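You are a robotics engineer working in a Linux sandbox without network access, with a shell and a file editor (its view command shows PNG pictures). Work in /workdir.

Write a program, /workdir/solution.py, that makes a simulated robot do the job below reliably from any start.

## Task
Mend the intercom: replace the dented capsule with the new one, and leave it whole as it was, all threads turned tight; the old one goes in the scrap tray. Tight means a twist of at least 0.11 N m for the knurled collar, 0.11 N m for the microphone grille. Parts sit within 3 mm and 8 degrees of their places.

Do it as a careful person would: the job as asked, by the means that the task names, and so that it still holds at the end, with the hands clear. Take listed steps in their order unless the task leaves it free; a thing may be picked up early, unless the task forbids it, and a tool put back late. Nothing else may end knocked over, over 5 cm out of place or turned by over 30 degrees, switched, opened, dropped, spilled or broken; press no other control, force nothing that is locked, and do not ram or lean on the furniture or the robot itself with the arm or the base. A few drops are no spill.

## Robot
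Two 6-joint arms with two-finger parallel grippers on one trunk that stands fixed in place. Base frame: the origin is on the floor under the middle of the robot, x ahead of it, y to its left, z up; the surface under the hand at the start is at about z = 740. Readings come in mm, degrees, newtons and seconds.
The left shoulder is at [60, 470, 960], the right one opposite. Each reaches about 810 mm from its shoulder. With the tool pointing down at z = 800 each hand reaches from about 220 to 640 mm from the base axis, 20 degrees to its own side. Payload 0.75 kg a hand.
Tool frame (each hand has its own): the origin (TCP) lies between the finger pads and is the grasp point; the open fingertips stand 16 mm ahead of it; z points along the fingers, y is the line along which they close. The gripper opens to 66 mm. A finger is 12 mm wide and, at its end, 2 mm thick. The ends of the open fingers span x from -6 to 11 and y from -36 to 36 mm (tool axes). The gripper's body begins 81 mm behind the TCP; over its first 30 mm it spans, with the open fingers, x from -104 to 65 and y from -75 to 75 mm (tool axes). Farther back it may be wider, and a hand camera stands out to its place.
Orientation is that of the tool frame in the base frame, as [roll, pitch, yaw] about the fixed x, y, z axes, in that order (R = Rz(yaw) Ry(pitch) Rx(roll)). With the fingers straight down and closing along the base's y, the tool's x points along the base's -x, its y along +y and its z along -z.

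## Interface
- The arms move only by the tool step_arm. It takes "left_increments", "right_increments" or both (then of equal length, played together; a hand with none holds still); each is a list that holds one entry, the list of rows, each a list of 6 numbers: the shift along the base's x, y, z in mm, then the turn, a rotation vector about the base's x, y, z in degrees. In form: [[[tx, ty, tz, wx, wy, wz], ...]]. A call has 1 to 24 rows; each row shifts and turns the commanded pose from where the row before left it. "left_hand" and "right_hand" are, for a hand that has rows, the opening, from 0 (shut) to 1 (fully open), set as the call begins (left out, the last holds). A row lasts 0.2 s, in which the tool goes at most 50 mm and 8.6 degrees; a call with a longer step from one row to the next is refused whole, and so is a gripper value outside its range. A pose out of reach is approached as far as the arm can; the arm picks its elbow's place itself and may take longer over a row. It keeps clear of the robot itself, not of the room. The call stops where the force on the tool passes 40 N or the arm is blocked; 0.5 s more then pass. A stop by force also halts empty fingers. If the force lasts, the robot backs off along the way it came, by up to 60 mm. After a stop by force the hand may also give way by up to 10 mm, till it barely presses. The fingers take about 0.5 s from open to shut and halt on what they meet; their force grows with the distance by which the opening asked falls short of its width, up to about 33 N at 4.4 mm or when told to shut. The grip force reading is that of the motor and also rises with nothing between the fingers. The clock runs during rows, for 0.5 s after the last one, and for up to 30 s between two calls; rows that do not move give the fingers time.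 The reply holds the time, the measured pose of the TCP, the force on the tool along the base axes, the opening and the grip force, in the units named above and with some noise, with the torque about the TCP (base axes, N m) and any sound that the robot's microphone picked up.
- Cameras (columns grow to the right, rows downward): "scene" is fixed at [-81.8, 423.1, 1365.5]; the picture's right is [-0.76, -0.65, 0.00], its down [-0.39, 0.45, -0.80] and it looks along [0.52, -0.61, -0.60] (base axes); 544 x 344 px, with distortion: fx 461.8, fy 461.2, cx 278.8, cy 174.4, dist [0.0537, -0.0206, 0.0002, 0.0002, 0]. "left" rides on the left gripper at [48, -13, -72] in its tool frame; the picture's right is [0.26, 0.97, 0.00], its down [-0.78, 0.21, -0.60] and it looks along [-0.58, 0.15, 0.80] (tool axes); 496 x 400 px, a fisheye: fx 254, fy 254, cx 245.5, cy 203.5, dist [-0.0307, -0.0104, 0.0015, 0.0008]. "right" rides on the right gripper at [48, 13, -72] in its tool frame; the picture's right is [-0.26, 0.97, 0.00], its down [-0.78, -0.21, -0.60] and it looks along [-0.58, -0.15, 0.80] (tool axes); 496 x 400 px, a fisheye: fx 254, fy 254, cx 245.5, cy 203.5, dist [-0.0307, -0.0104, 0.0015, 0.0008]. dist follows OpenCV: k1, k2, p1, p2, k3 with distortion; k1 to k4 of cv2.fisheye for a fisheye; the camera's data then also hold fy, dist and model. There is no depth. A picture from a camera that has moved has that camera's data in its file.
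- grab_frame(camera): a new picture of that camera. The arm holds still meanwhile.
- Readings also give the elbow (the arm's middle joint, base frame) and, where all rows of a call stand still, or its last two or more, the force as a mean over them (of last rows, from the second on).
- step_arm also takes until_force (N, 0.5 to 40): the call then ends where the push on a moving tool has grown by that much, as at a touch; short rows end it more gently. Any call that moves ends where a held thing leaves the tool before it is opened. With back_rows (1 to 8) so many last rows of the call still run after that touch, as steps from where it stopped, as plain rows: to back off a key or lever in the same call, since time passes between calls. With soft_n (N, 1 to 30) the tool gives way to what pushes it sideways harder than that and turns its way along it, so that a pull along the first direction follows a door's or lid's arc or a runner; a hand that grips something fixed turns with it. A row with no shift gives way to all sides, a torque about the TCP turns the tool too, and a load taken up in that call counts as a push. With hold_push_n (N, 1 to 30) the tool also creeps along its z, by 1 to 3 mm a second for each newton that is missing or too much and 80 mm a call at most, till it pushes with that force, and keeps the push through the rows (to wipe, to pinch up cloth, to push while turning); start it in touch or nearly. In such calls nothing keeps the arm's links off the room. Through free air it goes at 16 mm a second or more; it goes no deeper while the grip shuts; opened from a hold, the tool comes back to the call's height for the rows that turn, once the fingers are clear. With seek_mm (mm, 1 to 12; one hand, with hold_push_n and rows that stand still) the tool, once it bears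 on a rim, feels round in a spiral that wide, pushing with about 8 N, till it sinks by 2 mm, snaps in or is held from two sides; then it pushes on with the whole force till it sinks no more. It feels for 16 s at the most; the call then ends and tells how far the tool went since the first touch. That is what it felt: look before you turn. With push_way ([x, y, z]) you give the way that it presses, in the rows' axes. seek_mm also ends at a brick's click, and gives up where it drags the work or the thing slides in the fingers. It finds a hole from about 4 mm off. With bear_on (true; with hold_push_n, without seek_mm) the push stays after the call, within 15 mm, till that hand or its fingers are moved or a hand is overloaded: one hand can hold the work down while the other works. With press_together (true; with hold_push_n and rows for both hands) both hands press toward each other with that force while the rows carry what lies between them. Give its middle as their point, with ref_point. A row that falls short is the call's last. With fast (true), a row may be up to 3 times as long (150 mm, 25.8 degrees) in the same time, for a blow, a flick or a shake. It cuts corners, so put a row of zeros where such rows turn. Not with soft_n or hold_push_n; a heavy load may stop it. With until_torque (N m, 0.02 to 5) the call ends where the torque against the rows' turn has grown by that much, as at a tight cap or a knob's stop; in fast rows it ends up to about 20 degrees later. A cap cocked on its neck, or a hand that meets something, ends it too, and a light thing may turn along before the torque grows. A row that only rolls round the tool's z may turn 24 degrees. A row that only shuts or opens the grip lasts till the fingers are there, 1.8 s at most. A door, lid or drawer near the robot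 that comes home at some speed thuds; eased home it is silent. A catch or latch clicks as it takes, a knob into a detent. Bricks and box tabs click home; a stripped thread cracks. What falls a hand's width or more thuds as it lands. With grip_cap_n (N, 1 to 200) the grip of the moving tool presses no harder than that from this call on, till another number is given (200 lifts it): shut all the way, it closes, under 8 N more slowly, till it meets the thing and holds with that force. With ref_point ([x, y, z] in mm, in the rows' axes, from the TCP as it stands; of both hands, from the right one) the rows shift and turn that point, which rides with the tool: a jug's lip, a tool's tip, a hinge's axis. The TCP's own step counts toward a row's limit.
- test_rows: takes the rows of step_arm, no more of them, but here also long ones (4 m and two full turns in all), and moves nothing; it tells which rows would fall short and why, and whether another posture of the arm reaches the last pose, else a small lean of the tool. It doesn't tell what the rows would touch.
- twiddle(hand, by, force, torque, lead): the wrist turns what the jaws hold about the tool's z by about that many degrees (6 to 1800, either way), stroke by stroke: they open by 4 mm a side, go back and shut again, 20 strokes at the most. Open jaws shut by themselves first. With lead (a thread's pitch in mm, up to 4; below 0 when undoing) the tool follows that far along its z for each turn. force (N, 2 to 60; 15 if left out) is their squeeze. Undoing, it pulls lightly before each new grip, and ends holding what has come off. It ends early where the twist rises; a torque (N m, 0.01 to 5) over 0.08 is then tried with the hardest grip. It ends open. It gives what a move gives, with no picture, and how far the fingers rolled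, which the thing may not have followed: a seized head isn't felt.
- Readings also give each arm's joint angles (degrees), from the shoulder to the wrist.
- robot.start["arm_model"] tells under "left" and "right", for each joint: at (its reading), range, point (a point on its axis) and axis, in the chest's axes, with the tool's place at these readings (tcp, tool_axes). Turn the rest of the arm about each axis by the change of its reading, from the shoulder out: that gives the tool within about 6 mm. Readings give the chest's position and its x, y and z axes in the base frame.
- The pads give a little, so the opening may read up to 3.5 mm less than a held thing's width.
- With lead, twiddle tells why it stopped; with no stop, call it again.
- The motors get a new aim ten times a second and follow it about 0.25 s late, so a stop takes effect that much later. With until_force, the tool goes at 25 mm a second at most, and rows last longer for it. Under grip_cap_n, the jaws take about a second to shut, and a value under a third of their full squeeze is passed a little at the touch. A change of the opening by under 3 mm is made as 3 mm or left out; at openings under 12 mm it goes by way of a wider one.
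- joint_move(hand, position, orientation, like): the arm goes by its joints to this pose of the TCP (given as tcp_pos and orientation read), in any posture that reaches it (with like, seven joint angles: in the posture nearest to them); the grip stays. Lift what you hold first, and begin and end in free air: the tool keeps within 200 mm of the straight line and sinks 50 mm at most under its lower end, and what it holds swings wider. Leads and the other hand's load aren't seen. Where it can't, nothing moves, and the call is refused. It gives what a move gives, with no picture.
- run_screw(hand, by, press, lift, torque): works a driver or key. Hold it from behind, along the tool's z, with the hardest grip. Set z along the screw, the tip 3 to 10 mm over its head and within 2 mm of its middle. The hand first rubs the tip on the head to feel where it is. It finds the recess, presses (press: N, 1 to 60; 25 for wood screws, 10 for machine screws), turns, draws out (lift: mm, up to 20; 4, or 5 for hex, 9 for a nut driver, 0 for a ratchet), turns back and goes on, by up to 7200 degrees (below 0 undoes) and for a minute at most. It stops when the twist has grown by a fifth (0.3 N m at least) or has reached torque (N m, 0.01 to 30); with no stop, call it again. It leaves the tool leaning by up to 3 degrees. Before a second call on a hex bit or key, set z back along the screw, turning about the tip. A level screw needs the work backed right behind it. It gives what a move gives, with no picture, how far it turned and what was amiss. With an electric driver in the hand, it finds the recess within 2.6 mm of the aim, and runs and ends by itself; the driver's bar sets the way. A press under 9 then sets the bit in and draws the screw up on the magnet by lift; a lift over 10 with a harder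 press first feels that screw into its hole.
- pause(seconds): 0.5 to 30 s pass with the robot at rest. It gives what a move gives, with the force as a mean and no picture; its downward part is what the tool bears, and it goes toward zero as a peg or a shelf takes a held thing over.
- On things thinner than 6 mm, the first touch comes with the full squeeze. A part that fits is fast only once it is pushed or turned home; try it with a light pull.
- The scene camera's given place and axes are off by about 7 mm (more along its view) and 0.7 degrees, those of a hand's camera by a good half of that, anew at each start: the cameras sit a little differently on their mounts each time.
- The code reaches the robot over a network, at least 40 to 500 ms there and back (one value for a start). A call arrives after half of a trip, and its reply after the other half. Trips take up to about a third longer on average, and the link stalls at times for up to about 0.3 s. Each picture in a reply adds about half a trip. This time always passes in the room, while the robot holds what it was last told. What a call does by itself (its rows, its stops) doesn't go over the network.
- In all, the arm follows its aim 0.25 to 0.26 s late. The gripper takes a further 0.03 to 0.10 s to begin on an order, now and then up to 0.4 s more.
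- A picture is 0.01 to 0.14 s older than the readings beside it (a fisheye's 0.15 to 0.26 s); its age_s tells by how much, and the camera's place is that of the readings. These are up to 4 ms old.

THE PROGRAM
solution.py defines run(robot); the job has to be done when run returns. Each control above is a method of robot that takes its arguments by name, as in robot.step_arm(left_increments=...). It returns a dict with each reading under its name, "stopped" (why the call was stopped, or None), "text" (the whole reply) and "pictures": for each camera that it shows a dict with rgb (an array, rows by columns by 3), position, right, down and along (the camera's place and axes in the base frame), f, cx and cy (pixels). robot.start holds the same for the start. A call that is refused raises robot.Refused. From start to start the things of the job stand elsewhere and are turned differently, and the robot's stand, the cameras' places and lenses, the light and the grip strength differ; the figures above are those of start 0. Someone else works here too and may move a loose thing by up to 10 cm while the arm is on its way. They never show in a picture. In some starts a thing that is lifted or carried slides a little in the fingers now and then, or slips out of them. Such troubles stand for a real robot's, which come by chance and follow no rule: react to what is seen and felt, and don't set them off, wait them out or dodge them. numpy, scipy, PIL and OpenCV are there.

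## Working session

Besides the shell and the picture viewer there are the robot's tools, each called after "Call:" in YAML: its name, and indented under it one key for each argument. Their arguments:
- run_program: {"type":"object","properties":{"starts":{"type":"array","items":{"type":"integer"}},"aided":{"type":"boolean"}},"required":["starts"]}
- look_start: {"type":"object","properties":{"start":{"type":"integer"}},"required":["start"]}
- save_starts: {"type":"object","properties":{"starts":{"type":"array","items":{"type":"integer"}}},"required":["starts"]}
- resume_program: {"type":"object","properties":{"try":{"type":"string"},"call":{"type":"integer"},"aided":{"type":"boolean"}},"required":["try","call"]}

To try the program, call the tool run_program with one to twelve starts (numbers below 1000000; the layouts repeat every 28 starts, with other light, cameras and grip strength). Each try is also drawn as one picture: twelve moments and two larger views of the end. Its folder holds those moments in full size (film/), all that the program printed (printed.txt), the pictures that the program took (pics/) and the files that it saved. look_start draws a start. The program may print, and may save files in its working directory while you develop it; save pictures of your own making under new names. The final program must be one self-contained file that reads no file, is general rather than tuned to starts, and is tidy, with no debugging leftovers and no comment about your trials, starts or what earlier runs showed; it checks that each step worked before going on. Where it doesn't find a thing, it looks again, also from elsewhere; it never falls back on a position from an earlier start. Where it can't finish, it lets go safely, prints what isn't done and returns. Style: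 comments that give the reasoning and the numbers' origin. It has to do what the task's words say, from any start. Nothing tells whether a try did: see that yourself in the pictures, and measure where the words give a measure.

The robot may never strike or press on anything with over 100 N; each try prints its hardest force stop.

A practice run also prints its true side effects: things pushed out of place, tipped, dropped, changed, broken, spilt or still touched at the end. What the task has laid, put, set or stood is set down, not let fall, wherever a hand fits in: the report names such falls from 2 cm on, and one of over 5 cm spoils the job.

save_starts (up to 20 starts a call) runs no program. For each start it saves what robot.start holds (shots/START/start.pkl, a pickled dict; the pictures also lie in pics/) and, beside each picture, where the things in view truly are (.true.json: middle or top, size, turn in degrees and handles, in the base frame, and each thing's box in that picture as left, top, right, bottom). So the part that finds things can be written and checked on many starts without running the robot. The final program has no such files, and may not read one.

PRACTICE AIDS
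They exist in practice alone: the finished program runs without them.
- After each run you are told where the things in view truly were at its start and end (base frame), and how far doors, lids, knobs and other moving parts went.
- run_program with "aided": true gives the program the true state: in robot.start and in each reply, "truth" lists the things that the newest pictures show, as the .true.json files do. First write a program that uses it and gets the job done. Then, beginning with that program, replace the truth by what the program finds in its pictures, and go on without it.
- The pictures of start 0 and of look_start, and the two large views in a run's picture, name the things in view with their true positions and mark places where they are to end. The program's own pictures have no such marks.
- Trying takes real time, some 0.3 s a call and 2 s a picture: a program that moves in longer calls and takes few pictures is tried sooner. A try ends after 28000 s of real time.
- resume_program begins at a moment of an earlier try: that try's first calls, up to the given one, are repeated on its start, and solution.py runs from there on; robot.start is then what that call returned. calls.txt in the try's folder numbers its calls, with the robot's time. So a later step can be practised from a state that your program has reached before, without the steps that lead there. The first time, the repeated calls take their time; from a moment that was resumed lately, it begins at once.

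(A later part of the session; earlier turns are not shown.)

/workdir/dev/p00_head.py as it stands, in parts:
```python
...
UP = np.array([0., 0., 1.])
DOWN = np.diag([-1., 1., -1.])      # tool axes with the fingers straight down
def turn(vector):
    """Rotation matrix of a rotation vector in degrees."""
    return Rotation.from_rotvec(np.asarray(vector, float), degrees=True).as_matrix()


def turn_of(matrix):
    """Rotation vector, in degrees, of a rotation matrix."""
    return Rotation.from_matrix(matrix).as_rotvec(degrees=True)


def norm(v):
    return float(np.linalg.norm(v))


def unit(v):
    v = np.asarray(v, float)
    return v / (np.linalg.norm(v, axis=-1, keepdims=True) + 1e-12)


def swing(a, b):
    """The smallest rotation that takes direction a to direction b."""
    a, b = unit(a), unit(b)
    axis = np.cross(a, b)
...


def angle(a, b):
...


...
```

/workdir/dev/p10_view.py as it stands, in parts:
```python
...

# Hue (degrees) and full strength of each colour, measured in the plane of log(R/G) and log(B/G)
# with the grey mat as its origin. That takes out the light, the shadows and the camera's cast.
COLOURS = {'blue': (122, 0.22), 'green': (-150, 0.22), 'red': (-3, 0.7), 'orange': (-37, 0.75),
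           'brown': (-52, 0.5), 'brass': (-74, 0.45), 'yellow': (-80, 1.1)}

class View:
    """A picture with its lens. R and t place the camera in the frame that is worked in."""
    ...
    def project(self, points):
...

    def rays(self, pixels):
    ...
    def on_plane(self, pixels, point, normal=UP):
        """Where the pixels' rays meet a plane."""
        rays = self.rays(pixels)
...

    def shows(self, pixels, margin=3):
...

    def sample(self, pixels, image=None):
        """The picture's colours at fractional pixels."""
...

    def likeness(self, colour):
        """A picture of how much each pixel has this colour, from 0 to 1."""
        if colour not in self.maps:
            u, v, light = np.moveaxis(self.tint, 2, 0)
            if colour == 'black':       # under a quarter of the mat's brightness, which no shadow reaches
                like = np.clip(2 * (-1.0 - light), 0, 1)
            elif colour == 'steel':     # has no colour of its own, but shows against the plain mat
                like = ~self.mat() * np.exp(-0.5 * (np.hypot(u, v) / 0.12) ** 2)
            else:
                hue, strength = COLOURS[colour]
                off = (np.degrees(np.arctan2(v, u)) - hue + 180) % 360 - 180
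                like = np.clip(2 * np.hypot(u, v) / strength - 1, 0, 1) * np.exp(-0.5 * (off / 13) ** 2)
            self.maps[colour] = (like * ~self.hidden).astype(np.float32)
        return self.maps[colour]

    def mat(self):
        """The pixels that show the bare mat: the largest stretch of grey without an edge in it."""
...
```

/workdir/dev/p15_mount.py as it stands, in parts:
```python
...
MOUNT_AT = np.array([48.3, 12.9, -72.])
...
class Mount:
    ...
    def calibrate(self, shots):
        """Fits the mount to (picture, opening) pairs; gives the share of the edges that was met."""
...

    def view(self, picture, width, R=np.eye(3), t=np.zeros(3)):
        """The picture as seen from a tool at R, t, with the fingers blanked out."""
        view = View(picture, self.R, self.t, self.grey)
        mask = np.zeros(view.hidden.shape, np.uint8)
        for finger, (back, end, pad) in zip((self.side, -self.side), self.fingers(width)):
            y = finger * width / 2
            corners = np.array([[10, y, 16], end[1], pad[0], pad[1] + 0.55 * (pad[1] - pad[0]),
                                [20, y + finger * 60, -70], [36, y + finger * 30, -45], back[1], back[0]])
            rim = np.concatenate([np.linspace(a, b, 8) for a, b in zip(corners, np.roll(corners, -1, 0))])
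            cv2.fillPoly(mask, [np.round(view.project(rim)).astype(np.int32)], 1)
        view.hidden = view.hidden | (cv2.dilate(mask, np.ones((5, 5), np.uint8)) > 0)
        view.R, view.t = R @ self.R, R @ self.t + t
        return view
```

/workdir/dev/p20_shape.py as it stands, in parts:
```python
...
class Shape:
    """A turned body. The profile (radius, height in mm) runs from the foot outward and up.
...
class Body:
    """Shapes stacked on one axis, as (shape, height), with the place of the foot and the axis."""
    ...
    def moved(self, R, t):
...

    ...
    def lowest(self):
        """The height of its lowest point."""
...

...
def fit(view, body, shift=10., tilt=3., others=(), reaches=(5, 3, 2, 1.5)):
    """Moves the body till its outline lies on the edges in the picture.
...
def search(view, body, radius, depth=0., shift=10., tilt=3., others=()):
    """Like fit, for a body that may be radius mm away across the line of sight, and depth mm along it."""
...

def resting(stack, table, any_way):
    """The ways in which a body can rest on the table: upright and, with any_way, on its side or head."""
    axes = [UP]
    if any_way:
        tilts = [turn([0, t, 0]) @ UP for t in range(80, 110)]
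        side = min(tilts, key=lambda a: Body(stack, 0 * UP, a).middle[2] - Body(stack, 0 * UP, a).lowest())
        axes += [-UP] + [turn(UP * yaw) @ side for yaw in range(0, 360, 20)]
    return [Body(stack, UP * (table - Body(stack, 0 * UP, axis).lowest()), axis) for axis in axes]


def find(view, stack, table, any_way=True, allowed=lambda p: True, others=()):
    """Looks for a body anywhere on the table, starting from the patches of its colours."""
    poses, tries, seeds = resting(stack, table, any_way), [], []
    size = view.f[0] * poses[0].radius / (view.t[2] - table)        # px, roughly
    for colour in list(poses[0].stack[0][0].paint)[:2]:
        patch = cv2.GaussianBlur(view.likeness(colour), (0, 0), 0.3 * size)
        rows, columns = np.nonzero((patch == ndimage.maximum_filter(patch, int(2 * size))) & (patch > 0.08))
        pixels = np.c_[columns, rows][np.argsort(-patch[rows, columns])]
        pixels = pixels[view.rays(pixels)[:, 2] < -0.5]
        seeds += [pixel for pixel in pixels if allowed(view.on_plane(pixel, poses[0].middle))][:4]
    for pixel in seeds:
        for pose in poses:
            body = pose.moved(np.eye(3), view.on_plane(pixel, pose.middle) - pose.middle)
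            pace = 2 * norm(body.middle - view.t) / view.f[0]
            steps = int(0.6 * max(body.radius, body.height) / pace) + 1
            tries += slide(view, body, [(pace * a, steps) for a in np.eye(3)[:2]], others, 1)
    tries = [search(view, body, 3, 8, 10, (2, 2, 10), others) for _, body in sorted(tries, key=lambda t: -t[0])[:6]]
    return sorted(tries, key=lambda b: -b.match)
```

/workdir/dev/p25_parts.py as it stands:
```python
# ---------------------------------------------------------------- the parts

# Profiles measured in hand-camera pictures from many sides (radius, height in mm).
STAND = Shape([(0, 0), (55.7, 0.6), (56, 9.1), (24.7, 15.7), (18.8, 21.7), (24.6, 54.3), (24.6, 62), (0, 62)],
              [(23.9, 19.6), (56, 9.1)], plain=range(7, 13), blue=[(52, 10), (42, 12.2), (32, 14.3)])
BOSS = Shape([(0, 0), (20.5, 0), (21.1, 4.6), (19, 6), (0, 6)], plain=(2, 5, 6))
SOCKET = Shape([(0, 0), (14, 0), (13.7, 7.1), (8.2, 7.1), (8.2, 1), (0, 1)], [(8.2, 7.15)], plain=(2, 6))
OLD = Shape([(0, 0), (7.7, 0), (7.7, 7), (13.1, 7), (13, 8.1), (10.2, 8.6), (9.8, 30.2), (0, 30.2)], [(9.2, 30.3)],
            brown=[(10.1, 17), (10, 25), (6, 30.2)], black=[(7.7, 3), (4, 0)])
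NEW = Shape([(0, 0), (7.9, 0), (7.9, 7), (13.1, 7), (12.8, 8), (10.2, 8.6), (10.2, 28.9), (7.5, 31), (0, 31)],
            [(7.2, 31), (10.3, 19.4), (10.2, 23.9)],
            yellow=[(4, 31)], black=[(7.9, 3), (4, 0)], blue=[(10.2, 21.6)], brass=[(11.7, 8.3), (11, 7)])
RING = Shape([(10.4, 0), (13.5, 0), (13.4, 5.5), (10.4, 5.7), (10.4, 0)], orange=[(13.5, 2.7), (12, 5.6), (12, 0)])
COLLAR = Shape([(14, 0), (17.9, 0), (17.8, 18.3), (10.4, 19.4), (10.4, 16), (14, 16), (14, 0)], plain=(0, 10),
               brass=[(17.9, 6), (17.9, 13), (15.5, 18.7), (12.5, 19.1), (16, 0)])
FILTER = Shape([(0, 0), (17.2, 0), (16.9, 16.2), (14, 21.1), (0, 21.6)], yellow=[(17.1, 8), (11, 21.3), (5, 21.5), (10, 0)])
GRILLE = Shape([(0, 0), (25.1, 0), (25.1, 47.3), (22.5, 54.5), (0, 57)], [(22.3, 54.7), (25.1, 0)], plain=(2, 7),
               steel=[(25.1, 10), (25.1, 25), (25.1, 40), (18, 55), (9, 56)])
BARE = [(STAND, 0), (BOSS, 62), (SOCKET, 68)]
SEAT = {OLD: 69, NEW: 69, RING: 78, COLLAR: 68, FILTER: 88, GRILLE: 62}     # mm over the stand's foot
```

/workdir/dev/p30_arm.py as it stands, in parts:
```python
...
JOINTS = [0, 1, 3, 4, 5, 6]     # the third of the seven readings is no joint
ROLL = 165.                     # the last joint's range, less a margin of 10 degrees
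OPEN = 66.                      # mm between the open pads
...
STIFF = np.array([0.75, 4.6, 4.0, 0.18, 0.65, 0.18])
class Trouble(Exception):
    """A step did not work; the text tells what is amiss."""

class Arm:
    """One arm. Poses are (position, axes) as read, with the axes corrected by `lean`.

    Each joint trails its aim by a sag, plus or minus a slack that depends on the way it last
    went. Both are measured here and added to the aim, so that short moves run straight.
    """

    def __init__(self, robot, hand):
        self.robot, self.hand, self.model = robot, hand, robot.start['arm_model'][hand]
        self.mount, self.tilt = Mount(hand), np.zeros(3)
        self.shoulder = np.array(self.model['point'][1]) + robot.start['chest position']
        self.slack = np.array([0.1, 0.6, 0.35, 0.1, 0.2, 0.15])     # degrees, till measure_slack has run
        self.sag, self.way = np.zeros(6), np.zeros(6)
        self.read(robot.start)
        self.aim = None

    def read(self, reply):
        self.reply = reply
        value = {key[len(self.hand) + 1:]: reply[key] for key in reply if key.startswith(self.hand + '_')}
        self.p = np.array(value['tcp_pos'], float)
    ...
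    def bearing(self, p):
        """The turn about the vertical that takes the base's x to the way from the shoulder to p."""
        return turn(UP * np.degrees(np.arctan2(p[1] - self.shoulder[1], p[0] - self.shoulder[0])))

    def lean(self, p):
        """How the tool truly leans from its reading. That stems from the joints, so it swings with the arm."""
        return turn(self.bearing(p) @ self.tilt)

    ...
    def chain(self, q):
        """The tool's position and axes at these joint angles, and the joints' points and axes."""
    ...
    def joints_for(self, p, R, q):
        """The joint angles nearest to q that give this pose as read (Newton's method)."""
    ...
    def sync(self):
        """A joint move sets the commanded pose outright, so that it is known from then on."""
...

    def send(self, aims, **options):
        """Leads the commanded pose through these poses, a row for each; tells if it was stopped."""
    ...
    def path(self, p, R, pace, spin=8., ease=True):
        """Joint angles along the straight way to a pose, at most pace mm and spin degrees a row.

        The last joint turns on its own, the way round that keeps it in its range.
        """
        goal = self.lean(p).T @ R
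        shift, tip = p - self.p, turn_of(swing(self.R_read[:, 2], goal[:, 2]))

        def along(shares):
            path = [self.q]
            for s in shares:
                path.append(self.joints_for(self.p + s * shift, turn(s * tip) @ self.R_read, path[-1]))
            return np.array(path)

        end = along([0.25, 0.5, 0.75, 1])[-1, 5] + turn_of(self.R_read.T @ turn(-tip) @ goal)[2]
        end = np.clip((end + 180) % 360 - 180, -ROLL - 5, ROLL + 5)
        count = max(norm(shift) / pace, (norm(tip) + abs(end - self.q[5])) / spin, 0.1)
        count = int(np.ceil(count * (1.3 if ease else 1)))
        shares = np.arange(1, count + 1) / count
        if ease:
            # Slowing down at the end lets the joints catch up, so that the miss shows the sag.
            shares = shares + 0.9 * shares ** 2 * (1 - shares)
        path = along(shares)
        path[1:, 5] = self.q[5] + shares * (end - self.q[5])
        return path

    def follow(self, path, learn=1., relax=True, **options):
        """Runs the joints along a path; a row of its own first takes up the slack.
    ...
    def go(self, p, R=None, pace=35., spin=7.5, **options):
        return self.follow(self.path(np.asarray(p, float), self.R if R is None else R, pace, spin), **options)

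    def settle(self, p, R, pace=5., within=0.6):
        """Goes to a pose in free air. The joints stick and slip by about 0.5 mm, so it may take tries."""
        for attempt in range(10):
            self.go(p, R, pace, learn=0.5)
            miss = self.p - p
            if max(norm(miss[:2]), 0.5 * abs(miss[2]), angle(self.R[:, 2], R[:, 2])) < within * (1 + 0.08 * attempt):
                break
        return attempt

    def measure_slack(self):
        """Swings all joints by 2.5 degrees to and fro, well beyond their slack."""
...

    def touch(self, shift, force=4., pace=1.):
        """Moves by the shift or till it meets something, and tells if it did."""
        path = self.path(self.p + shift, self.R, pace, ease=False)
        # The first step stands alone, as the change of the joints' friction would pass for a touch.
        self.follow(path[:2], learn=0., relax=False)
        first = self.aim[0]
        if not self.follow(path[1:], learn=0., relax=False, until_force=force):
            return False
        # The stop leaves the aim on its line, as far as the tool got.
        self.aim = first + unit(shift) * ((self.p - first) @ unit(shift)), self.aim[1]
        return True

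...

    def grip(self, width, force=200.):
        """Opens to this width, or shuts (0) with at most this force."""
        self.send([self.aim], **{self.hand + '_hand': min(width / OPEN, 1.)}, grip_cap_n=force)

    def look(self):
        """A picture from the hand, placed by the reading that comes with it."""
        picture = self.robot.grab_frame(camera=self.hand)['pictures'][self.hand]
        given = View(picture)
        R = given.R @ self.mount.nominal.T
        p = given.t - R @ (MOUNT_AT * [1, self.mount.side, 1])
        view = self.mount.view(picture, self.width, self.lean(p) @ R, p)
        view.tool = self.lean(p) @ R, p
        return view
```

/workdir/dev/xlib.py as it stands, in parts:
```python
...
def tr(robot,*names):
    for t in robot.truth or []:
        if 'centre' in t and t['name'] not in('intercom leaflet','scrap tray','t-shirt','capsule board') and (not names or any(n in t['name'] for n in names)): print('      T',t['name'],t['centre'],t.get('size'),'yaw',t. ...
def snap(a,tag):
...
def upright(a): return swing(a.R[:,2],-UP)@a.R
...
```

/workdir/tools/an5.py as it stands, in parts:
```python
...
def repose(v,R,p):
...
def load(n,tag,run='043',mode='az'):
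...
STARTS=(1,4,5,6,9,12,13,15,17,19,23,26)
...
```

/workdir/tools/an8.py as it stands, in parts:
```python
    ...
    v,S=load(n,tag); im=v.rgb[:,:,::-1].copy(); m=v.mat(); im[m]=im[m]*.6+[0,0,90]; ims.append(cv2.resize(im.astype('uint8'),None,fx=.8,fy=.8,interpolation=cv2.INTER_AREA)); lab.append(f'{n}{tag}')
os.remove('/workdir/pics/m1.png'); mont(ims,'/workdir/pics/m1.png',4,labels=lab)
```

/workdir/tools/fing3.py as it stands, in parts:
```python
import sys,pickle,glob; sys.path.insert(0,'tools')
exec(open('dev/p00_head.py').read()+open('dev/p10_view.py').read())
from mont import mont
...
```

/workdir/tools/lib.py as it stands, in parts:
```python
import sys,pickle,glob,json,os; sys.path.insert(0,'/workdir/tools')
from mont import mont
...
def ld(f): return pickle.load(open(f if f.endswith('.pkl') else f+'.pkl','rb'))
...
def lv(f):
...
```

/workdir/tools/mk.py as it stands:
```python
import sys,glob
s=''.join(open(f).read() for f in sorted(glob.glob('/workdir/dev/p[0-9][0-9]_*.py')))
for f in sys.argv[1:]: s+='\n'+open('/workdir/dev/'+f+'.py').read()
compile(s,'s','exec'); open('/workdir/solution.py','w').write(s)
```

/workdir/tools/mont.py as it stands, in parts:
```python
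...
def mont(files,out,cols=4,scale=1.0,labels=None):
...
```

```bash
cd /workdir && python3 - <<'E'
p='dev/p10_view.py'; s=open(p).read()
s=s.replace('''# Hue (degrees) and full strength of each colour, measured in the plane of log(R/G) and log(B/G)
# with the grey mat as its origin. That takes out the light, the shadows and the camera's cast.
COLOURS = {'blue': (122, 0.22), 'green': (-150, 0.22), 'red': (-3, 0.7), 'orange': (-37, 0.75),
           'brown': (-52, 0.5), 'brass': (-74, 0.45), 'yellow': (-80, 1.1)}''','''# Hue (degrees) and range of strength of each colour, measured in the plane of log(R/G) and log(B/G)
# with the grey mat as its origin. That takes out the light, the shadows and the camera's cast.
COLOURS = {'blue': (122, 0.22, 1), 'green': (-150, 0.22, 1), 'red': (-3, 0.7, 2), 'orange': (-37, 0.75, 2),
           'brown': (-52, 0.5, 1), 'brass': (-74, 0.45, 1), 'yellow': (-80, 1.1, 2)}''')
s=s.replace('''                hue, strength = COLOURS[colour]
                off = (np.degrees(np.arctan2(v, u)) - hue + 180) % 360 - 180
                like = np.clip(2 * np.hypot(u, v) / strength - 1, 0, 1) * np.exp(-0.5 * (off / 13) ** 2)''','''                hue, low, high = COLOURS[colour]
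                off = wrap(np.degrees(np.arctan2(v, u)) - hue)
                like = np.interp(np.hypot(u, v), [low / 2, low, high, 1.3 * high], [0, 1, 1, 0]) * np.exp(-0.5 * (off / 13) ** 2)''')
open(p,'w').write(s)
p='dev/p00_head.py'; s=open(p).read()
s=s.replace('''def norm(v):''','''def wrap(degrees):
    return (degrees + 180) % 360 - 180


def heading(v):
    """The bearing of a vector seen from above, in degrees."""
    return float(np.degrees(np.arctan2(v[1], v[0])))


def flat(v):
    return np.asarray(v, float) * [1, 1, 0]


def norm(v):''')
open(p,'w').write(s)
open('dev/p40_scene.py','w').write('''# ---------------------------------------------------------------- the table

CELL = 5.       # mm; the grid covers all of the table that the right hand can reach
GRID = np.stack(np.meshgrid(np.arange(50, 750, CELL), np.arange(-800, 400, CELL), [0.], indexing='ij'), -1)[:, :, 0]
MIC = [(STAND, 0), (GRILLE, SEAT[GRILLE])]
SLOPE = np.radians(54)      # the leaflet leans back at this angle; it is 420 mm wide


def from_above(view, image, z):
    """A picture laid on the grid at height z, and the cells that it shows from steeper than 30 degrees."""
    points = GRID + UP * z
    pixels = view.project(points)
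    shown = view.shows(pixels) & (unit(view.t - points)[..., 2] > 0.5)
    return view.sample(pixels, image.astype(np.float32)) * shown, shown


def find_slab(views, colour, size, z):
    """A flat oblong of one colour: the share of it that was seen, its middle and its turn."""
    maps = [from_above(view, view.likeness(colour), z) for view in views]
    votes = sum(np.minimum(4 * like, 2) - shown for like, shown in maps) / np.maximum(sum(m[1] for m in maps), 1)
    offsets = np.stack(np.meshgrid(*[CELL * np.arange(-22, 23)] * 2, [0.], indexing='ij'), -1)[:, :, 0]
    best = (-1, None, 0)
    for yaw in range(0, 180, 6):
        out = (np.abs(offsets @ turn(UP * yaw))[..., :2] - np.array(size) / 2).max(2)
        inside, around = np.clip(0.5 - out / CELL, 0, 1), (out > 5) * (out < 20) * 1.
        # The colour must end at the oblong's edges, which rules out larger things.
        score = (cv2.filter2D(votes, -1, inside) - cv2.filter2D(np.maximum(votes, 0), -1, around)) / inside.sum()
        best = max(best, (score.max(), GRID.reshape(-1, 3)[score.argmax()] + UP * z, yaw), key=lambda b: b[0])
    return best


def find_mic(view, table):
    """Tries the whole microphone at each large blue patch. The leaflet's drawings of it fit far worse."""
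    labels, count = ndimage.label(cv2.GaussianBlur(view.likeness('blue'), (0, 0), 1.5) > 0.4)
    found = []
    for label in range(1, count + 1):
        pixels = np.argwhere(labels == label)[:, ::-1]
        if len(pixels) > 600 and view.rays(pixels)[:, 2].max() < -0.4:
            points = view.on_plane(pixels, UP * (table + 12))
            middle = flat(points.min(0) + points.max(0)) / 2
            found.append(search(view, Body(MIC, middle + UP * table), 25, 20, tilt=2))
    return found


def button_bearing(view, foot):
    """Where the red button lies on the stand, as a bearing from the axis; None if it is hidden."""
    a = np.radians(np.arange(0, 360, 1.5))
    points = foot + np.stack([np.c_[r * np.cos(a), r * np.sin(a), 0 * a + 13] for r in np.arange(32, 50, 2.)])
    pixels = view.project(points)
    u, v, _ = np.moveaxis(view.sample(pixels, view.tint), 2, 0)
    red = ((u > 0.45) & (v > -0.3 * u) & view.shows(pixels)).mean(0)
    if red.sum() < 3:
        return None
    return heading([red @ np.cos(a), red @ np.sin(a)])


class Table:
    """What the survey pictures show: the free mat and the leaflet, the only tall thing near the work."""

    def __init__(self, views, mic):
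        self.z = mic[2]
        free = np.any([from_above(view, view.mat(), self.z)[0] > 0.5 for view in views], 0)
        self.free = ndimage.binary_closing(free)
        self.room = CELL * ndimage.distance_transform_edt(self.free)
        # The leaflet's foot is the longest straight edge of the mat beyond the microphone.
        near = np.linalg.norm(flat(GRID - mic), axis=2) < 350
        soft = ndimage.gaussian_filter(self.free * 1., 1)
        cells, slopes = GRID[near] - flat(mic), -np.stack(np.gradient(soft) + [0 * soft], -1)[near]
        best = 0
        for yaw in range(-80, 81):
            normal = turn(UP * yaw)[:, 0]
            weight = np.maximum(slopes @ normal, 0) * (unit(slopes) @ normal > 0.9)
            votes = ndimage.gaussian_filter1d(np.histogram(cells @ normal, np.arange(60, 300, 2), weights=weight)[0], 1.5)
            if votes.max() > best:
                best, distance = votes.max(), 61 + 2 * votes.argmax()
                self.back, self.foot = normal, mic + distance * normal
                along = cells[(weight > 0.15) & (np.abs(cells @ normal - distance) < 8)] @ np.cross(UP, normal)
        # Its ends may be hidden, so it counts as being wherever its width allows.
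        low, high = np.percentile(along, [3, 97])
        self.ends = min(low, high - 420), max(high, low + 420)

    def at(self, grid, p):
        index = np.round((p - GRID[0, 0])[:2] / CELL).astype(int)
        return grid[tuple(np.clip(index, 0, np.array(grid.shape) - 1))]

    def off_leaflet(self, points):
        """How far these points are from the leaflet; below 0 inside it."""
        way = points - self.foot
        along = way @ np.cross(UP, self.back)
        face = way[..., 2] * np.cos(SLOPE) - way @ self.back * np.sin(SLOPE)
        return np.maximum(face, np.maximum(self.ends[0] - along, along - self.ends[1]))


''')
E
cat > /tmp/v.py <<'E'
import sys,time; sys.path.insert(0,'/workdir/tools')
from an5 import *
ims=[]
for n in STARTS:
    S=ld(f'/workdir/runs/043_start{n}/state28'); T=S['T']; m=S['foot']; out=f'{n:2d}'; t0=time.time()
    raw=[lv(f'/workdir/runs/043_start{n}/s{k}') for k in range(3)]
    c=[b for v in raw for b in find_mic(v,740)]
    out+=' mic '+' '.join(f"{b.match:.2f}{'' if norm(flat(b.foot-m))<50 else 'X'}" for b in c).ljust(28)
    V=[load(n,f's{k}')[0] for k in range(3)]; A=[];W=[]
    for v in V:
        b=search(v,Body(MIC,m),25,tilt=1); p=v.tool[1]
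        if b.match>.5:
            seen=v.on_plane(v.project(b.foot),m); A.append(wrap(heading(m-p)-heading(seen-p))); W.append(norm(flat(m-p))**2)
    tw=np.dot(A,W)/(sum(W)+60**2); out+=f' twist {tw:4.1f}'
    V=[repose(v,turn(UP*tw)@v.tool[0],v.tool[1]) for v in V]; tb=Table(V,m)
    s,p,y=find_slab(V,'red',(120,90),m[2]+12); out+=f" tray {s:.2f} {np.round(p-T['scrap tray']['centre'])[:2]} {y}"
    s,p,y=find_slab(V,'green',(80,80),m[2]+8); out+=f" board {s:.2f} {np.round(p-T['capsule board']['centre'])[:2]}"
    L=T['intercom leaflet']; nn=turn(UP*(L['yaw']+90))[:,0]; f=np.array(L['centre'])-96.5*nn; f[2]=m[2]
    e=[f+k*np.cross(UP,nn) for k in(-210,210)]
    out+=f" leaf d {np.round([(x-tb.foot)@tb.back for x in e])} ends {np.round([(x-tb.foot)@np.cross(UP,tb.back) for x in e]-np.array(tb.ends))} btn {[button_bearing(load(n,t)[0],m) and round(button_bearing(load(n,t)[0],m)) for t in('a200','a150')]} {T['intercom microphone'].get('yaw')}"
    print(out)
    im=np.dstack([tb.free*200]*3).astype('uint8'); im[np.abs(tb.off_leaflet(GRID+UP*m[2]))<3]=(0,0,255); ims.append(im[::-1,::-1].copy())
mont(ims,'/workdir/pics/m1.png',4,1.4)
E
python3 /tmp/v.py
```

```text
Traceback (most recent call last):
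  File "/tmp/v.py", line 15, in <module>
    V=[repose(v,turn(UP*tw)@v.tool[0],v.tool[1]) for v in V]; tb=Table(V,m)
                                                                 ~~~~~^^^^^
  File "solution", line 817, in __init__
TypeError: can only concatenate tuple (not "list") to tuple
```

View /workdir/pics/m1.png

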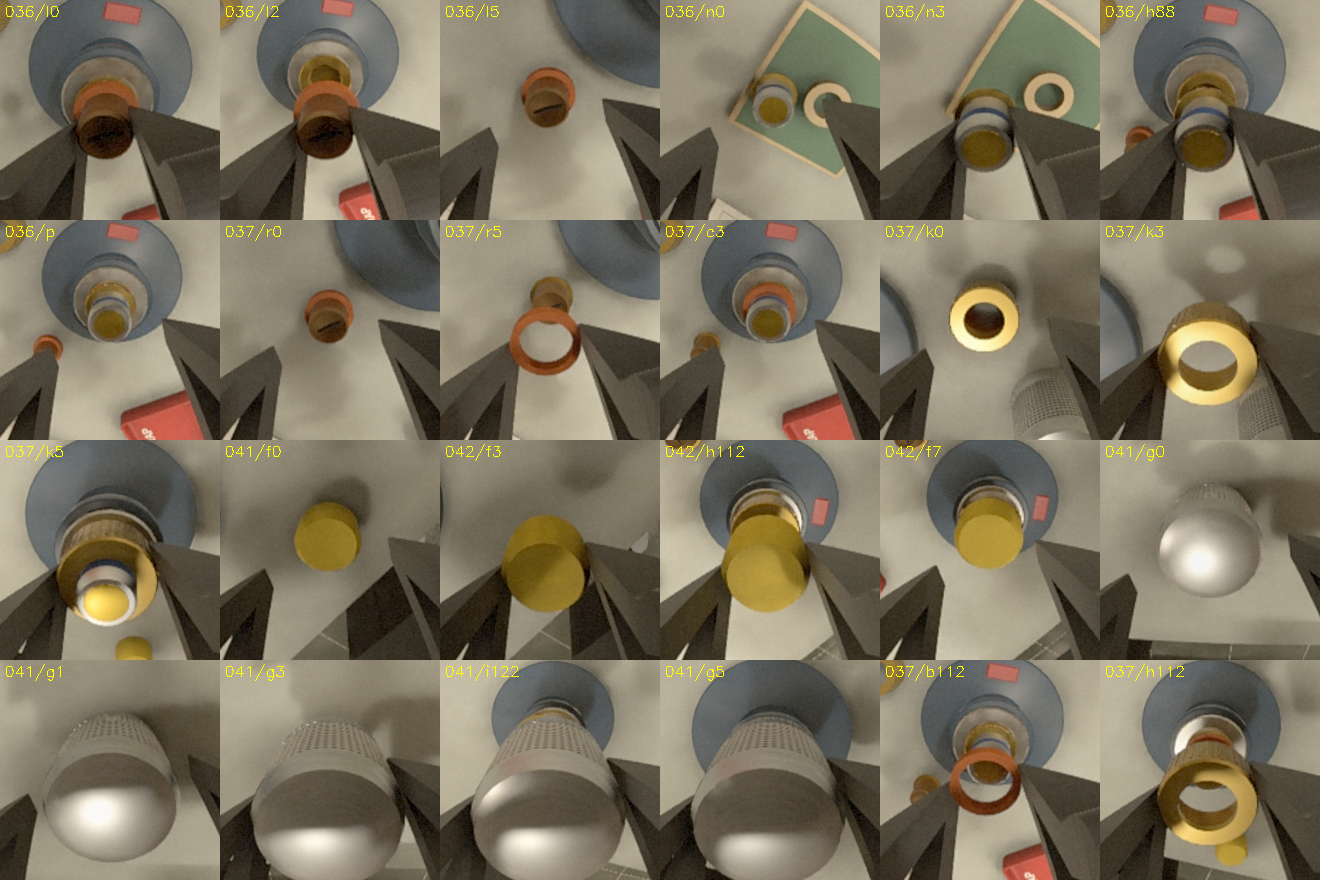

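```bash
cd /workdir && sed -i 's/np.stack(np.gradient(soft) + \[0 \* soft\], -1)/np.stack([*np.gradient(soft), 0 * soft], -1)/' dev/p40_scene.py && python3 /tmp/v.py
```

```text
 1 mic 0.78 0.83 0.69 0.43X 0.48X 0.80 0.67X twist  0.0 tray 0.90 [ 4. -4.] 114 board 0.33 [-1. -3.] leaf d [ 1. -6.] ends [95. -6.] btn [179, 179] -90.0
 4 mic 0.83 0.54X 0.89 0.54X 0.45X 0.79 0.45X twist -0.1 tray 0.86 [ 1. -4.] 60 board 0.51 [ 3. -1.] leaf d [1. 1.] ends [ 21. -23.] btn [162, 161] -109.0
 5 mic 0.75 0.53X 0.83 0.53X 0.49X 0.84 0.51X twist -0.2 tray 0.90 [-3.  8.] 84 board 0.57 [-3.  5.] leaf d [-10.  27.] ends [-111. -123.] btn [-156, -155] -66.0
 6 mic 0.75 0.83 0.52X 0.87 0.55X 0.45X twist  0.5 tray 0.89 [4. 3.] 96 board 0.55 [-2.  3.] leaf d [-4. 33.] ends [38. -9.] btn [174, 173] -96.0
 9 mic 0.83 0.52X 0.85 0.53X 0.83   twist  0.5 tray 0.90 [-2.  4.] 90 board 0.57 [0. 0.] leaf d [ 5. 19.] ends [ 22. -27.] btn [-153, -154] -64.0
12 mic 0.84 0.47X 0.86              twist  2.5 tray 0.90 [  6. -13.] 18 board 0.52 [ 1. -6.] leaf d [-3. -3.] ends [56. -2.] btn [-157, -159] -65.0
13 mic 0.76 0.82 0.54X 0.50X 0.82 0.54X 0.45X twist -5.9 tray 0.85 [ 2. -7.] 114 board 0.53 [ 1. -4.] leaf d [-3. -3.] ends [69. -3.] btn [171, 173] -102.0
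15 mic 0.76 0.76 0.61X 0.49X 0.84 0.57X twist  1.6 tray 0.89 [ 7. -5.] 60 board 0.54 [ 2. -5.] leaf d [5. 5.] ends [37. -5.] btn [-129, -132] -41.0
17 mic 0.78 0.82 0.44X 0.48X 0.77 0.54X twist -0.2 tray 0.90 [-2.  3.] 84 board 0.47 [-4. -1.] leaf d [20. -2.] ends [ 62. -19.] btn [123, 121] -147.0
19 mic 0.79 0.54X 0.78 0.50X 0.84   twist -2.1 tray 0.91 [-3.  0.] 108 board 0.46 [-5. -1.] leaf d [ 2. 10.] ends [ 18. -64.] btn [-129, -128] -40.0
23 mic 0.80 0.80 0.49X 0.85 0.51X 0.48X twist  1.5 tray 0.89 [-2.  2.] 72 board 0.23 [-4.  0.] leaf d [-1. 28.] ends [ 60. -44.] btn [155, 155] -112.0
26 mic 0.87 0.47X 0.48X 0.88 0.53X  twist -2.5 tray 0.89 [0. 6.] 72 board 0.42 [0. 2.] leaf d [ 0. 15.] ends [-27. -52.] btn [115, None] -168.0
```

View /workdir/pics/m1.png

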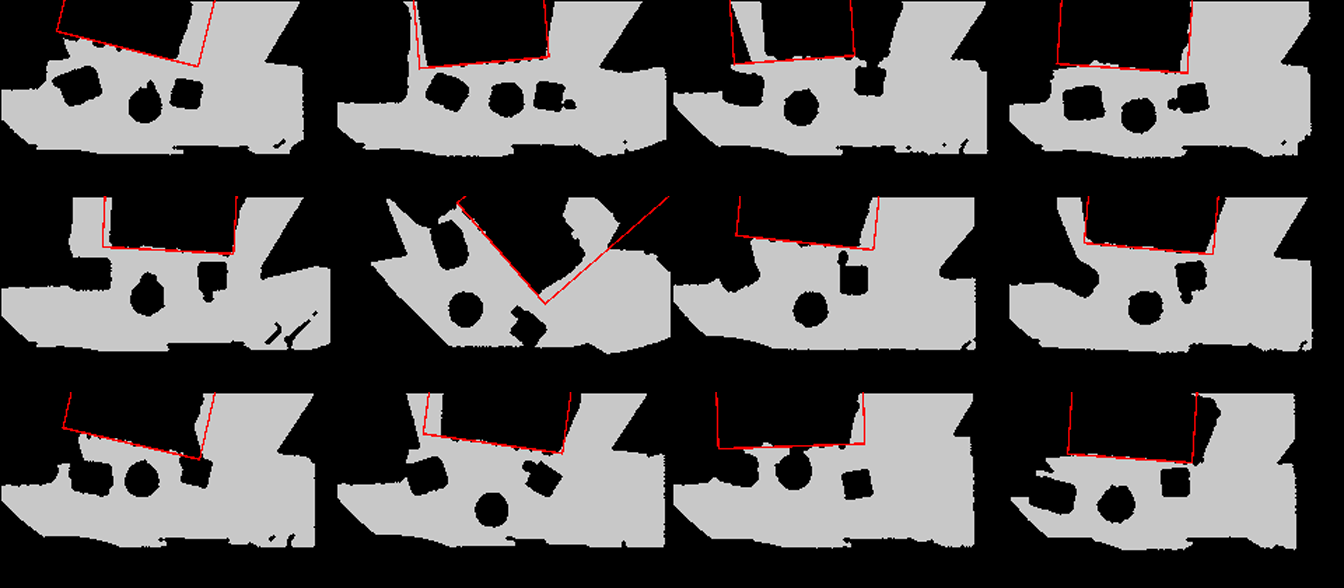

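```bash
cd /workdir && python3 - <<'E'
p='dev/p40_scene.py'; s=open(p).read()
i=s.index('class Table')
s=s[:i]+'''class Table:
    """What the survey pictures show: the free mat and the leaflet, the only tall thing near the work."""

    def __init__(self, views, mic):
        self.z = mic[2]
        free, shown = np.any([from_above(view, view.mat(), self.z) for view in views], 0)
        self.free = ndimage.binary_closing(free)
        self.room = CELL * ndimage.distance_transform_edt(self.free)
        # The leaflet's foot is the longest straight edge of the mat beyond the microphone.
        near = (np.linalg.norm(flat(GRID - mic), axis=2) < 400) & ndimage.binary_erosion(shown, iterations=3)
        soft = ndimage.gaussian_filter(self.free * 1., 1)
        cells, slopes = GRID[near] - flat(mic), -np.stack([*np.gradient(soft), 0 * soft], -1)[near]
        best = -1
        for yaw in range(-80, 81):
            normal = turn(UP * yaw)[:, 0]
            weight = np.maximum(slopes @ normal, 0) * (unit(slopes) @ normal > 0.9)
            votes = ndimage.gaussian_filter1d(np.histogram(cells @ normal, np.arange(60, 300, 2), weights=weight)[0], 1.5)
            if votes.max() > best:
                best, self.back, self.foot = votes.max(), normal, mic + (61 + 2 * votes.argmax()) * normal
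        # Its ends may be hidden, so it counts as standing wherever no mat was seen behind that line.
        self.steps, self.side = np.arange(-500, 500, CELL), np.cross(UP, self.back)
        beside = self.at(self.free, self.foot + 25 * self.back + self.steps[:, None] * self.side)
        self.beside = CELL * ndimage.distance_transform_edt(beside)

    def at(self, grid, points):
        index = np.clip(np.round((points - GRID[0, 0])[..., :2] / CELL).astype(int), 0, np.array(grid.shape) - 1)
        return grid[index[..., 0], index[..., 1]]

    def off_leaflet(self, points):
        """How far these points are from the leaflet; below 0 inside it."""
        way = points - self.foot
        face = way[..., 2] * np.cos(SLOPE) - way @ self.back * np.sin(SLOPE)
        beside = np.interp(way @ self.side, self.steps, self.beside)
        return np.where(beside > 20, np.maximum(face, beside - 20), face)


'''
s=s.replace("# the leaflet leans back at this angle; it is 420 mm wide","# the leaflet leans back at this angle")
open(p,'w').write(s)
p='/tmp/v.py'; s=open(p).read()
s=s.replace("ends {np.round([(x-tb.foot)@np.cross(UP,tb.back) for x in e]-np.array(tb.ends))}","ends {np.round([np.interp((x-tb.foot)@tb.side,tb.steps,tb.beside) for x in e])}").replace("print(out)","print(n,out[out.index('leaf'):out.index('btn')])")
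open(p,'w').write(s)
E
python3 /tmp/v.py
```

```text
1 leaf d [-1. -8.] ends [0. 0.] 
4 leaf d [1. 1.] ends [0. 6.] 
5 leaf d [8. 1.] ends [0. 0.] 
6 leaf d [1. 8.] ends [0. 0.] 
9 leaf d [ 3. 17.] ends [0. 1.] 
12 leaf d [-5. -5.] ends [0. 0.] 
13 leaf d [-5. -5.] ends [0. 0.] 
15 leaf d [3. 3.] ends [0. 4.] 
17 leaf d [16.  2.] ends [0. 0.] 
19 leaf d [ 7. -0.] ends [0. 0.] 
23 leaf d [ 1. 16.] ends [0. 0.] 
26 leaf d [4. 4.] ends [0. 0.] 
```

```bash
cd /workdir && python3 - <<'E'
open('dev/p25_parts.py','w').write('''# ---------------------------------------------------------------- the parts

class Part(Shape):
    """A shape that gets handled.

    seat: the height of its foot over the stand's foot. grip: where the pads take it, over its own foot.
    x: where its axis lies across the pads, in tool axes; what gets turned must lie on the tool's axis.
    force: the squeeze in N. The foam filter and the rubber ring go out of round in a harder grip.
    """

    def __init__(self, name, *shape, seat, grip, x, force=200., **paint):
        super().__init__(*shape, **paint)
        self.name, self.seat, self.grip, self.x, self.force = name, seat, grip, x, force
        self.opening = min(2 * self.radius + 17, 66.)


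# Profiles measured in hand-camera pictures from many sides (radius, height in mm).
STAND = Shape([(0, 0), (55.7, 0.6), (56, 9.1), (24.7, 15.7), (18.8, 21.7), (24.6, 54.3), (24.6, 62), (0, 62)],
              [(23.9, 19.6), (56, 9.1)], range(7, 13), blue=[(52, 10), (42, 12.2), (32, 14.3)])
BOSS = Shape([(0, 0), (20.5, 0), (21.1, 4.6), (19, 6), (0, 6)], (), (2, 5, 6))
SOCKET = Shape([(0, 0), (14, 0), (13.7, 7.1), (8.2, 7.1), (8.2, 1), (0, 1)], [(8.2, 7.15)], (2, 6))
BARE = [(STAND, 0), (BOSS, 62), (SOCKET, 68)]
OLD = Part('dented capsule',
           [(0, 0), (7.7, 0), (7.7, 7), (13.1, 7), (13, 8.1), (10.2, 8.6), (9.8, 30.2), (0, 30.2)], [(9.2, 30.3)],
           seat=69, grip=21.5, x=4, brown=[(10.1, 17), (10, 25), (6, 30.2)], black=[(7.7, 3), (4, 0)])
NEW = Part('new capsule',
           [(0, 0), (7.9, 0), (7.9, 7), (13.1, 7), (12.8, 8), (10.2, 8.6), (10.2, 28.9), (7.5, 31), (0, 31)],
           [(7.2, 31), (10.3, 19.4), (10.2, 23.9)], seat=69, grip=17, x=3,
           yellow=[(4, 31)], black=[(7.9, 3), (4, 0)], blue=[(10.2, 21.6)], brass=[(11.7, 8.3), (11, 7)])
RING = Part('shock ring', [(10.4, 0), (13.5, 0), (13.4, 5.5), (10.4, 5.7), (10.4, 0)],
            seat=78, grip=6.5, x=4, force=3., orange=[(13.5, 2.7), (12, 5.6), (12, 0)])
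COLLAR = Part('knurled collar', [(14, 0), (17.9, 0), (17.8, 18.3), (10.4, 19.4), (10.4, 16), (14, 16), (14, 0)], (), (0, 10),
              seat=68, grip=9, x=0, brass=[(17.9, 6), (17.9, 13), (15.5, 18.7), (12.5, 19.1), (16, 0)])
FILTER = Part('pop filter', [(0, 0), (17.2, 0), (16.9, 16.2), (14, 21.1), (0, 21.6)],
              seat=88, grip=11, x=3, force=1., yellow=[(17.1, 8), (11, 21.3), (5, 21.5), (10, 0)])
GRILLE = Part('grille', [(0, 0), (25.1, 0), (25.1, 47.3), (22.5, 54.5), (0, 57)], [(22.3, 54.7), (25.1, 0)], (2, 7),
              seat=62, grip=27, x=0, steel=[(25.1, 10), (25.1, 25), (25.1, 40), (18, 55), (9, 56)])


''')
p='dev/p40_scene.py'; s=open(p).read()
s=s.replace("MIC = [(STAND, 0), (GRILLE, SEAT[GRILLE])]\n","")
s=s.replace("def find_mic(view, table):","def find_mic(view, stack, table):").replace("Body(MIC, middle","Body(stack, middle")
s=s.replace('''        self.room = CELL * ndimage.distance_transform_edt(self.free)
''','''        self.room = CELL * ndimage.distance_transform_edt(self.free)
        self.mat = ndimage.binary_closing(self.free, iterations=14)     # also under the things on it
''')
open(p,'w').write(s)

p='dev/p30_arm.py'; s=open(p).read()
s=s.replace('''        self.read(robot.start)
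        self.aim = None

    def read(self, reply):
        self.reply = reply
''','''        self.aim, self.heard = None, ''
        self.read(robot.start)

    def read(self, reply):
        self.reply = reply
        self.heard += ' '.join(line for line in reply.get('text', '').splitlines() if line.startswith('heard'))
''')
s=s.replace('''        """The turn about the vertical that takes the base's x to the way from the shoulder to p."""
        return turn(UP * np.degrees(np.arctan2(p[1] - self.shoulder[1], p[0] - self.shoulder[0])))
''','''        return heading(p - self.shoulder)
''')
s=s.replace("return turn(self.bearing(p) @ self.tilt)","return turn(turn(UP * self.bearing(p)) @ self.tilt)")
s=s.replace('''        end = np.clip((end + 180) % 360 - 180, -ROLL - 5, ROLL + 5)''','''        end = np.clip(wrap(end), -ROLL - 8, ROLL + 8)''')
s=s.replace("ROLL = 165.                     # the last joint's range, less a margin of 10 degrees","ROLL = 160.                     # the last joint's range, less a margin of 15 degrees")
s=s.replace('''        return self.follow(self.path(np.asarray(p, float), self.R if R is None else R, pace, spin), **options)
''','''        if self.follow(self.path(np.asarray(p, float), self.R if R is None else R, pace, spin), **options):
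            raise Trouble('the arm was stopped on its way')
''')
s=s.replace('''        for attempt in range(10):
            self.go(p, R, pace, learn=0.5)
            miss = self.p - p
            if max(norm(miss[:2]), 0.5 * abs(miss[2]), angle(self.R[:, 2], R[:, 2])) < within * (1 + 0.08 * attempt):
                break
        return attempt
''','''        for attempt in range(10):
            miss = self.p - p
            if max(norm(miss[:2]), 0.5 * abs(miss[2]), angle(self.R[:, 2], R[:, 2]),
                   0.3 * angle(self.R[:, 0], R[:, 0])) < within * (1 + 0.08 * attempt):
                break
            self.go(p, R, pace, learn=0.5)
''')
i=s.index('    def touch('); j=s.index('    def grip(')
s=s[:i]+'''    def feel(self, goal, R, step=1.5):
        """Goes toward the goal step by step till it meets something, and tells if it did.

        Friction makes the robot's own force stop fire in free air, so a touch is told instead by
        the tool falling behind by 2.2 mm, or the force rising by 3.5 N over what it was on the way.
        """
        way, q, lags, forces = unit(goal - self.p), self.q, [], []
        for p in np.linspace(self.p, goal, int(norm(goal - self.p) / step) + 2)[1:]:
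            q, before = self.joints_for(p, self.lean(p).T @ R, q), q
            stopped = self.follow(np.linspace(before, q, 3), learn=0., relax=False)
            lags.append((p - self.p) @ way)
            forces.append(-self.force @ way)
            if stopped or lags[-1] > 2.2 + np.clip(np.median(lags[:-2] or [0.5]), -1, 1.5) or (
                    len(forces) > 3 and forces[-1] > np.median(forces[1:-1]) + 3.5):
                return True
        return False

    def push(self, force, q=None):
        """Pushes with this force (N, base axes) and no other, from these joint angles; tells if stopped.

        A lower aim alone would push aside as well, since the joints differ in stiffness.
        """
        q = self.q if q is None else q
        at, _, points, axes = self.chain(q)
        lead = np.cross(axes, at - points) @ force / 1000 / STIFF
        self.way = np.zeros(6)
        return self.send([self.chain(q + self.sag + lead + self.slack * np.clip(lead / 0.1, -1, 1))[:2]] * 3)

    def relax(self):
        self.push(np.zeros(3))

    def roll(self, degrees):
        """Turns the last joint alone, which keeps the tool's place and any push."""
        p, R = self.aim
        return self.send([(p, R @ turn(UP * a)) for a in np.linspace(0, degrees, int(abs(degrees) / 20) + 2)[1:]])

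    def rock(self, vector, pivot):
        """Turns the aim by a rotation vector about a point."""
        (p, R), count = self.aim, int(norm(vector) / 2) + 1
        steps = [turn(vector * (i + 1) / count) for i in range(count)]
        return self.send([(pivot + step @ (p - pivot), step @ R) for step in steps])

'''+s[j:]
open(p,'w').write(s)

open('dev/p50_hand.py','w').write('''# ---------------------------------------------------------------- handling things

PAD = 11.       # the pads take a part this far ahead of the TCP, 5 mm from their tips
TOOL = 200.     # from the wrist to the TCP
REACH = 585.    # from the shoulder to the wrist; at 606 mm the elbow is straight and has no control
MATCH = 0.46    # a fit on the right thing scores over 0.55, one on something else under 0.4
LEANS = (-62., 38.)     # beyond these, the gripper's body meets the table before the fingers do
BODY = np.array([(x, y, z) for x in np.linspace(-104, 65, 8) for y in np.linspace(-75, 75, 7) for z in (-81, -111)]
                + [(x, y, z) for x in (-45, 0, 45) for y in (-45, 0, 45) for z in (-140, -170, -200)]
                + [(x, y, -66) for x in (35, 60) for y in (0, 26)])       # the gripper, the wrist and the camera


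def pose(yaw, lean=0.):
    """Tool axes with the fingers closing level. With lean > 0, the hand lies toward yaw with its camera on top."""
    return turn(UP * yaw) @ turn([0, lean, 0]) @ DOWN


class Hand:
    """The right hand among the things on the table; it takes them, carries them and sets them down."""

    def __init__(self, robot):
        self.arm = Arm(robot, 'right')
        self.on = [OLD, RING, COLLAR, FILTER, GRILLE]       # the parts on the stand
        self.loose = {}                                     # the others, each as it was last seen
        self.held = None                                    # the body in the fingers, in tool axes
        self.foot = self.table = self.tray = None           # the stand's foot, and what the survey finds

    def mic(self):
        return Body(BARE + [(part, part.seat) for part in self.on], self.foot)

    def bodies(self, but=None):
        return [body for part, body in self.loose.items() if part is not but]

    # ------------------------------------------------------------ planning

    def crowding(self, p, R, opening, target=None):
        """A cost for the hand coming near the table, the leaflet or a thing, or the arm being stretched."""
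        fingers = np.array([(x, side * min(opening / 2 + out, 75), z) for side in (-1, 1) for x, out, z in
                            ((10, 3, 16), (-3, 3, 14), (15, 17, -20), (-10, 17, -20), (-22, 28, -40), (30, 30, -45))])
        columns = [(b.middle, norm([b.radius, b.height / 2 * norm(b.axis[:2])]), 2 * b.middle[2] - b.lowest())
                   for b in self.bodies(target)]
        if target is not STAND:
            columns += [(self.foot, 25, self.foot[2] + self.mic().height), (self.foot, 56, self.foot[2] + 16)]
        cost = max(max(norm(p + UP * up - TOOL * R[:, 2] - self.arm.shoulder) for up in (0, 50)) - REACH, 0) ** 2 * 5
        # The wanted gaps cover the error of a place seen from afar (about 10 mm) and of the tool's lean.
        for points, wanted in ((fingers @ R.T + p, 10), (BODY @ R.T + p, 25)):
            gaps = [self.table.off_leaflet(points)]
            gaps += [np.maximum(np.linalg.norm(flat(points - at), axis=1) - r, points[:, 2] - top) for at, r, top in columns]
            cost += sum(max(wanted - gap.min(), 0) ** 2 for gap in gaps)
        return cost + max(self.table.z + 14 - points[:, 2].min(), 0) ** 2

    def choose(self, options, opening, target=None):
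        """The best of some (cost, TCP, axes, ...) that the joints allow, with the crowding added to its cost."""
        ranked = sorted(((option[0] + self.crowding(*option[1:3], opening, target),) + option[1:] for option in options),
                        key=lambda option: option[0])
        for option in ranked[:40]:
            q = self.arm.path(option[1], option[2], 500, 45, ease=False)[-1]
            # The wrist keeps 25 degrees from being straight, where its joints would spin.
            if 25 < q[4] < 118 and abs(q[3]) < 110 and abs(q[5]) < ROLL + 7:
                return option
        raise Trouble('no pose of the arm reaches the place')

    def yaws(self, p):
        """All yaws, each with a small cost for leaving the one in which the lean was measured."""
        return [(abs(off) / 15, self.arm.bearing(p) + off) for off in range(-150, 151, 15)]

    def spots(self, room):
        """Free places on the mat within easy reach, nearest to the microphone first."""
        points = GRID[::3, ::3][self.table.room[::3, ::3] > room] + UP * self.table.z
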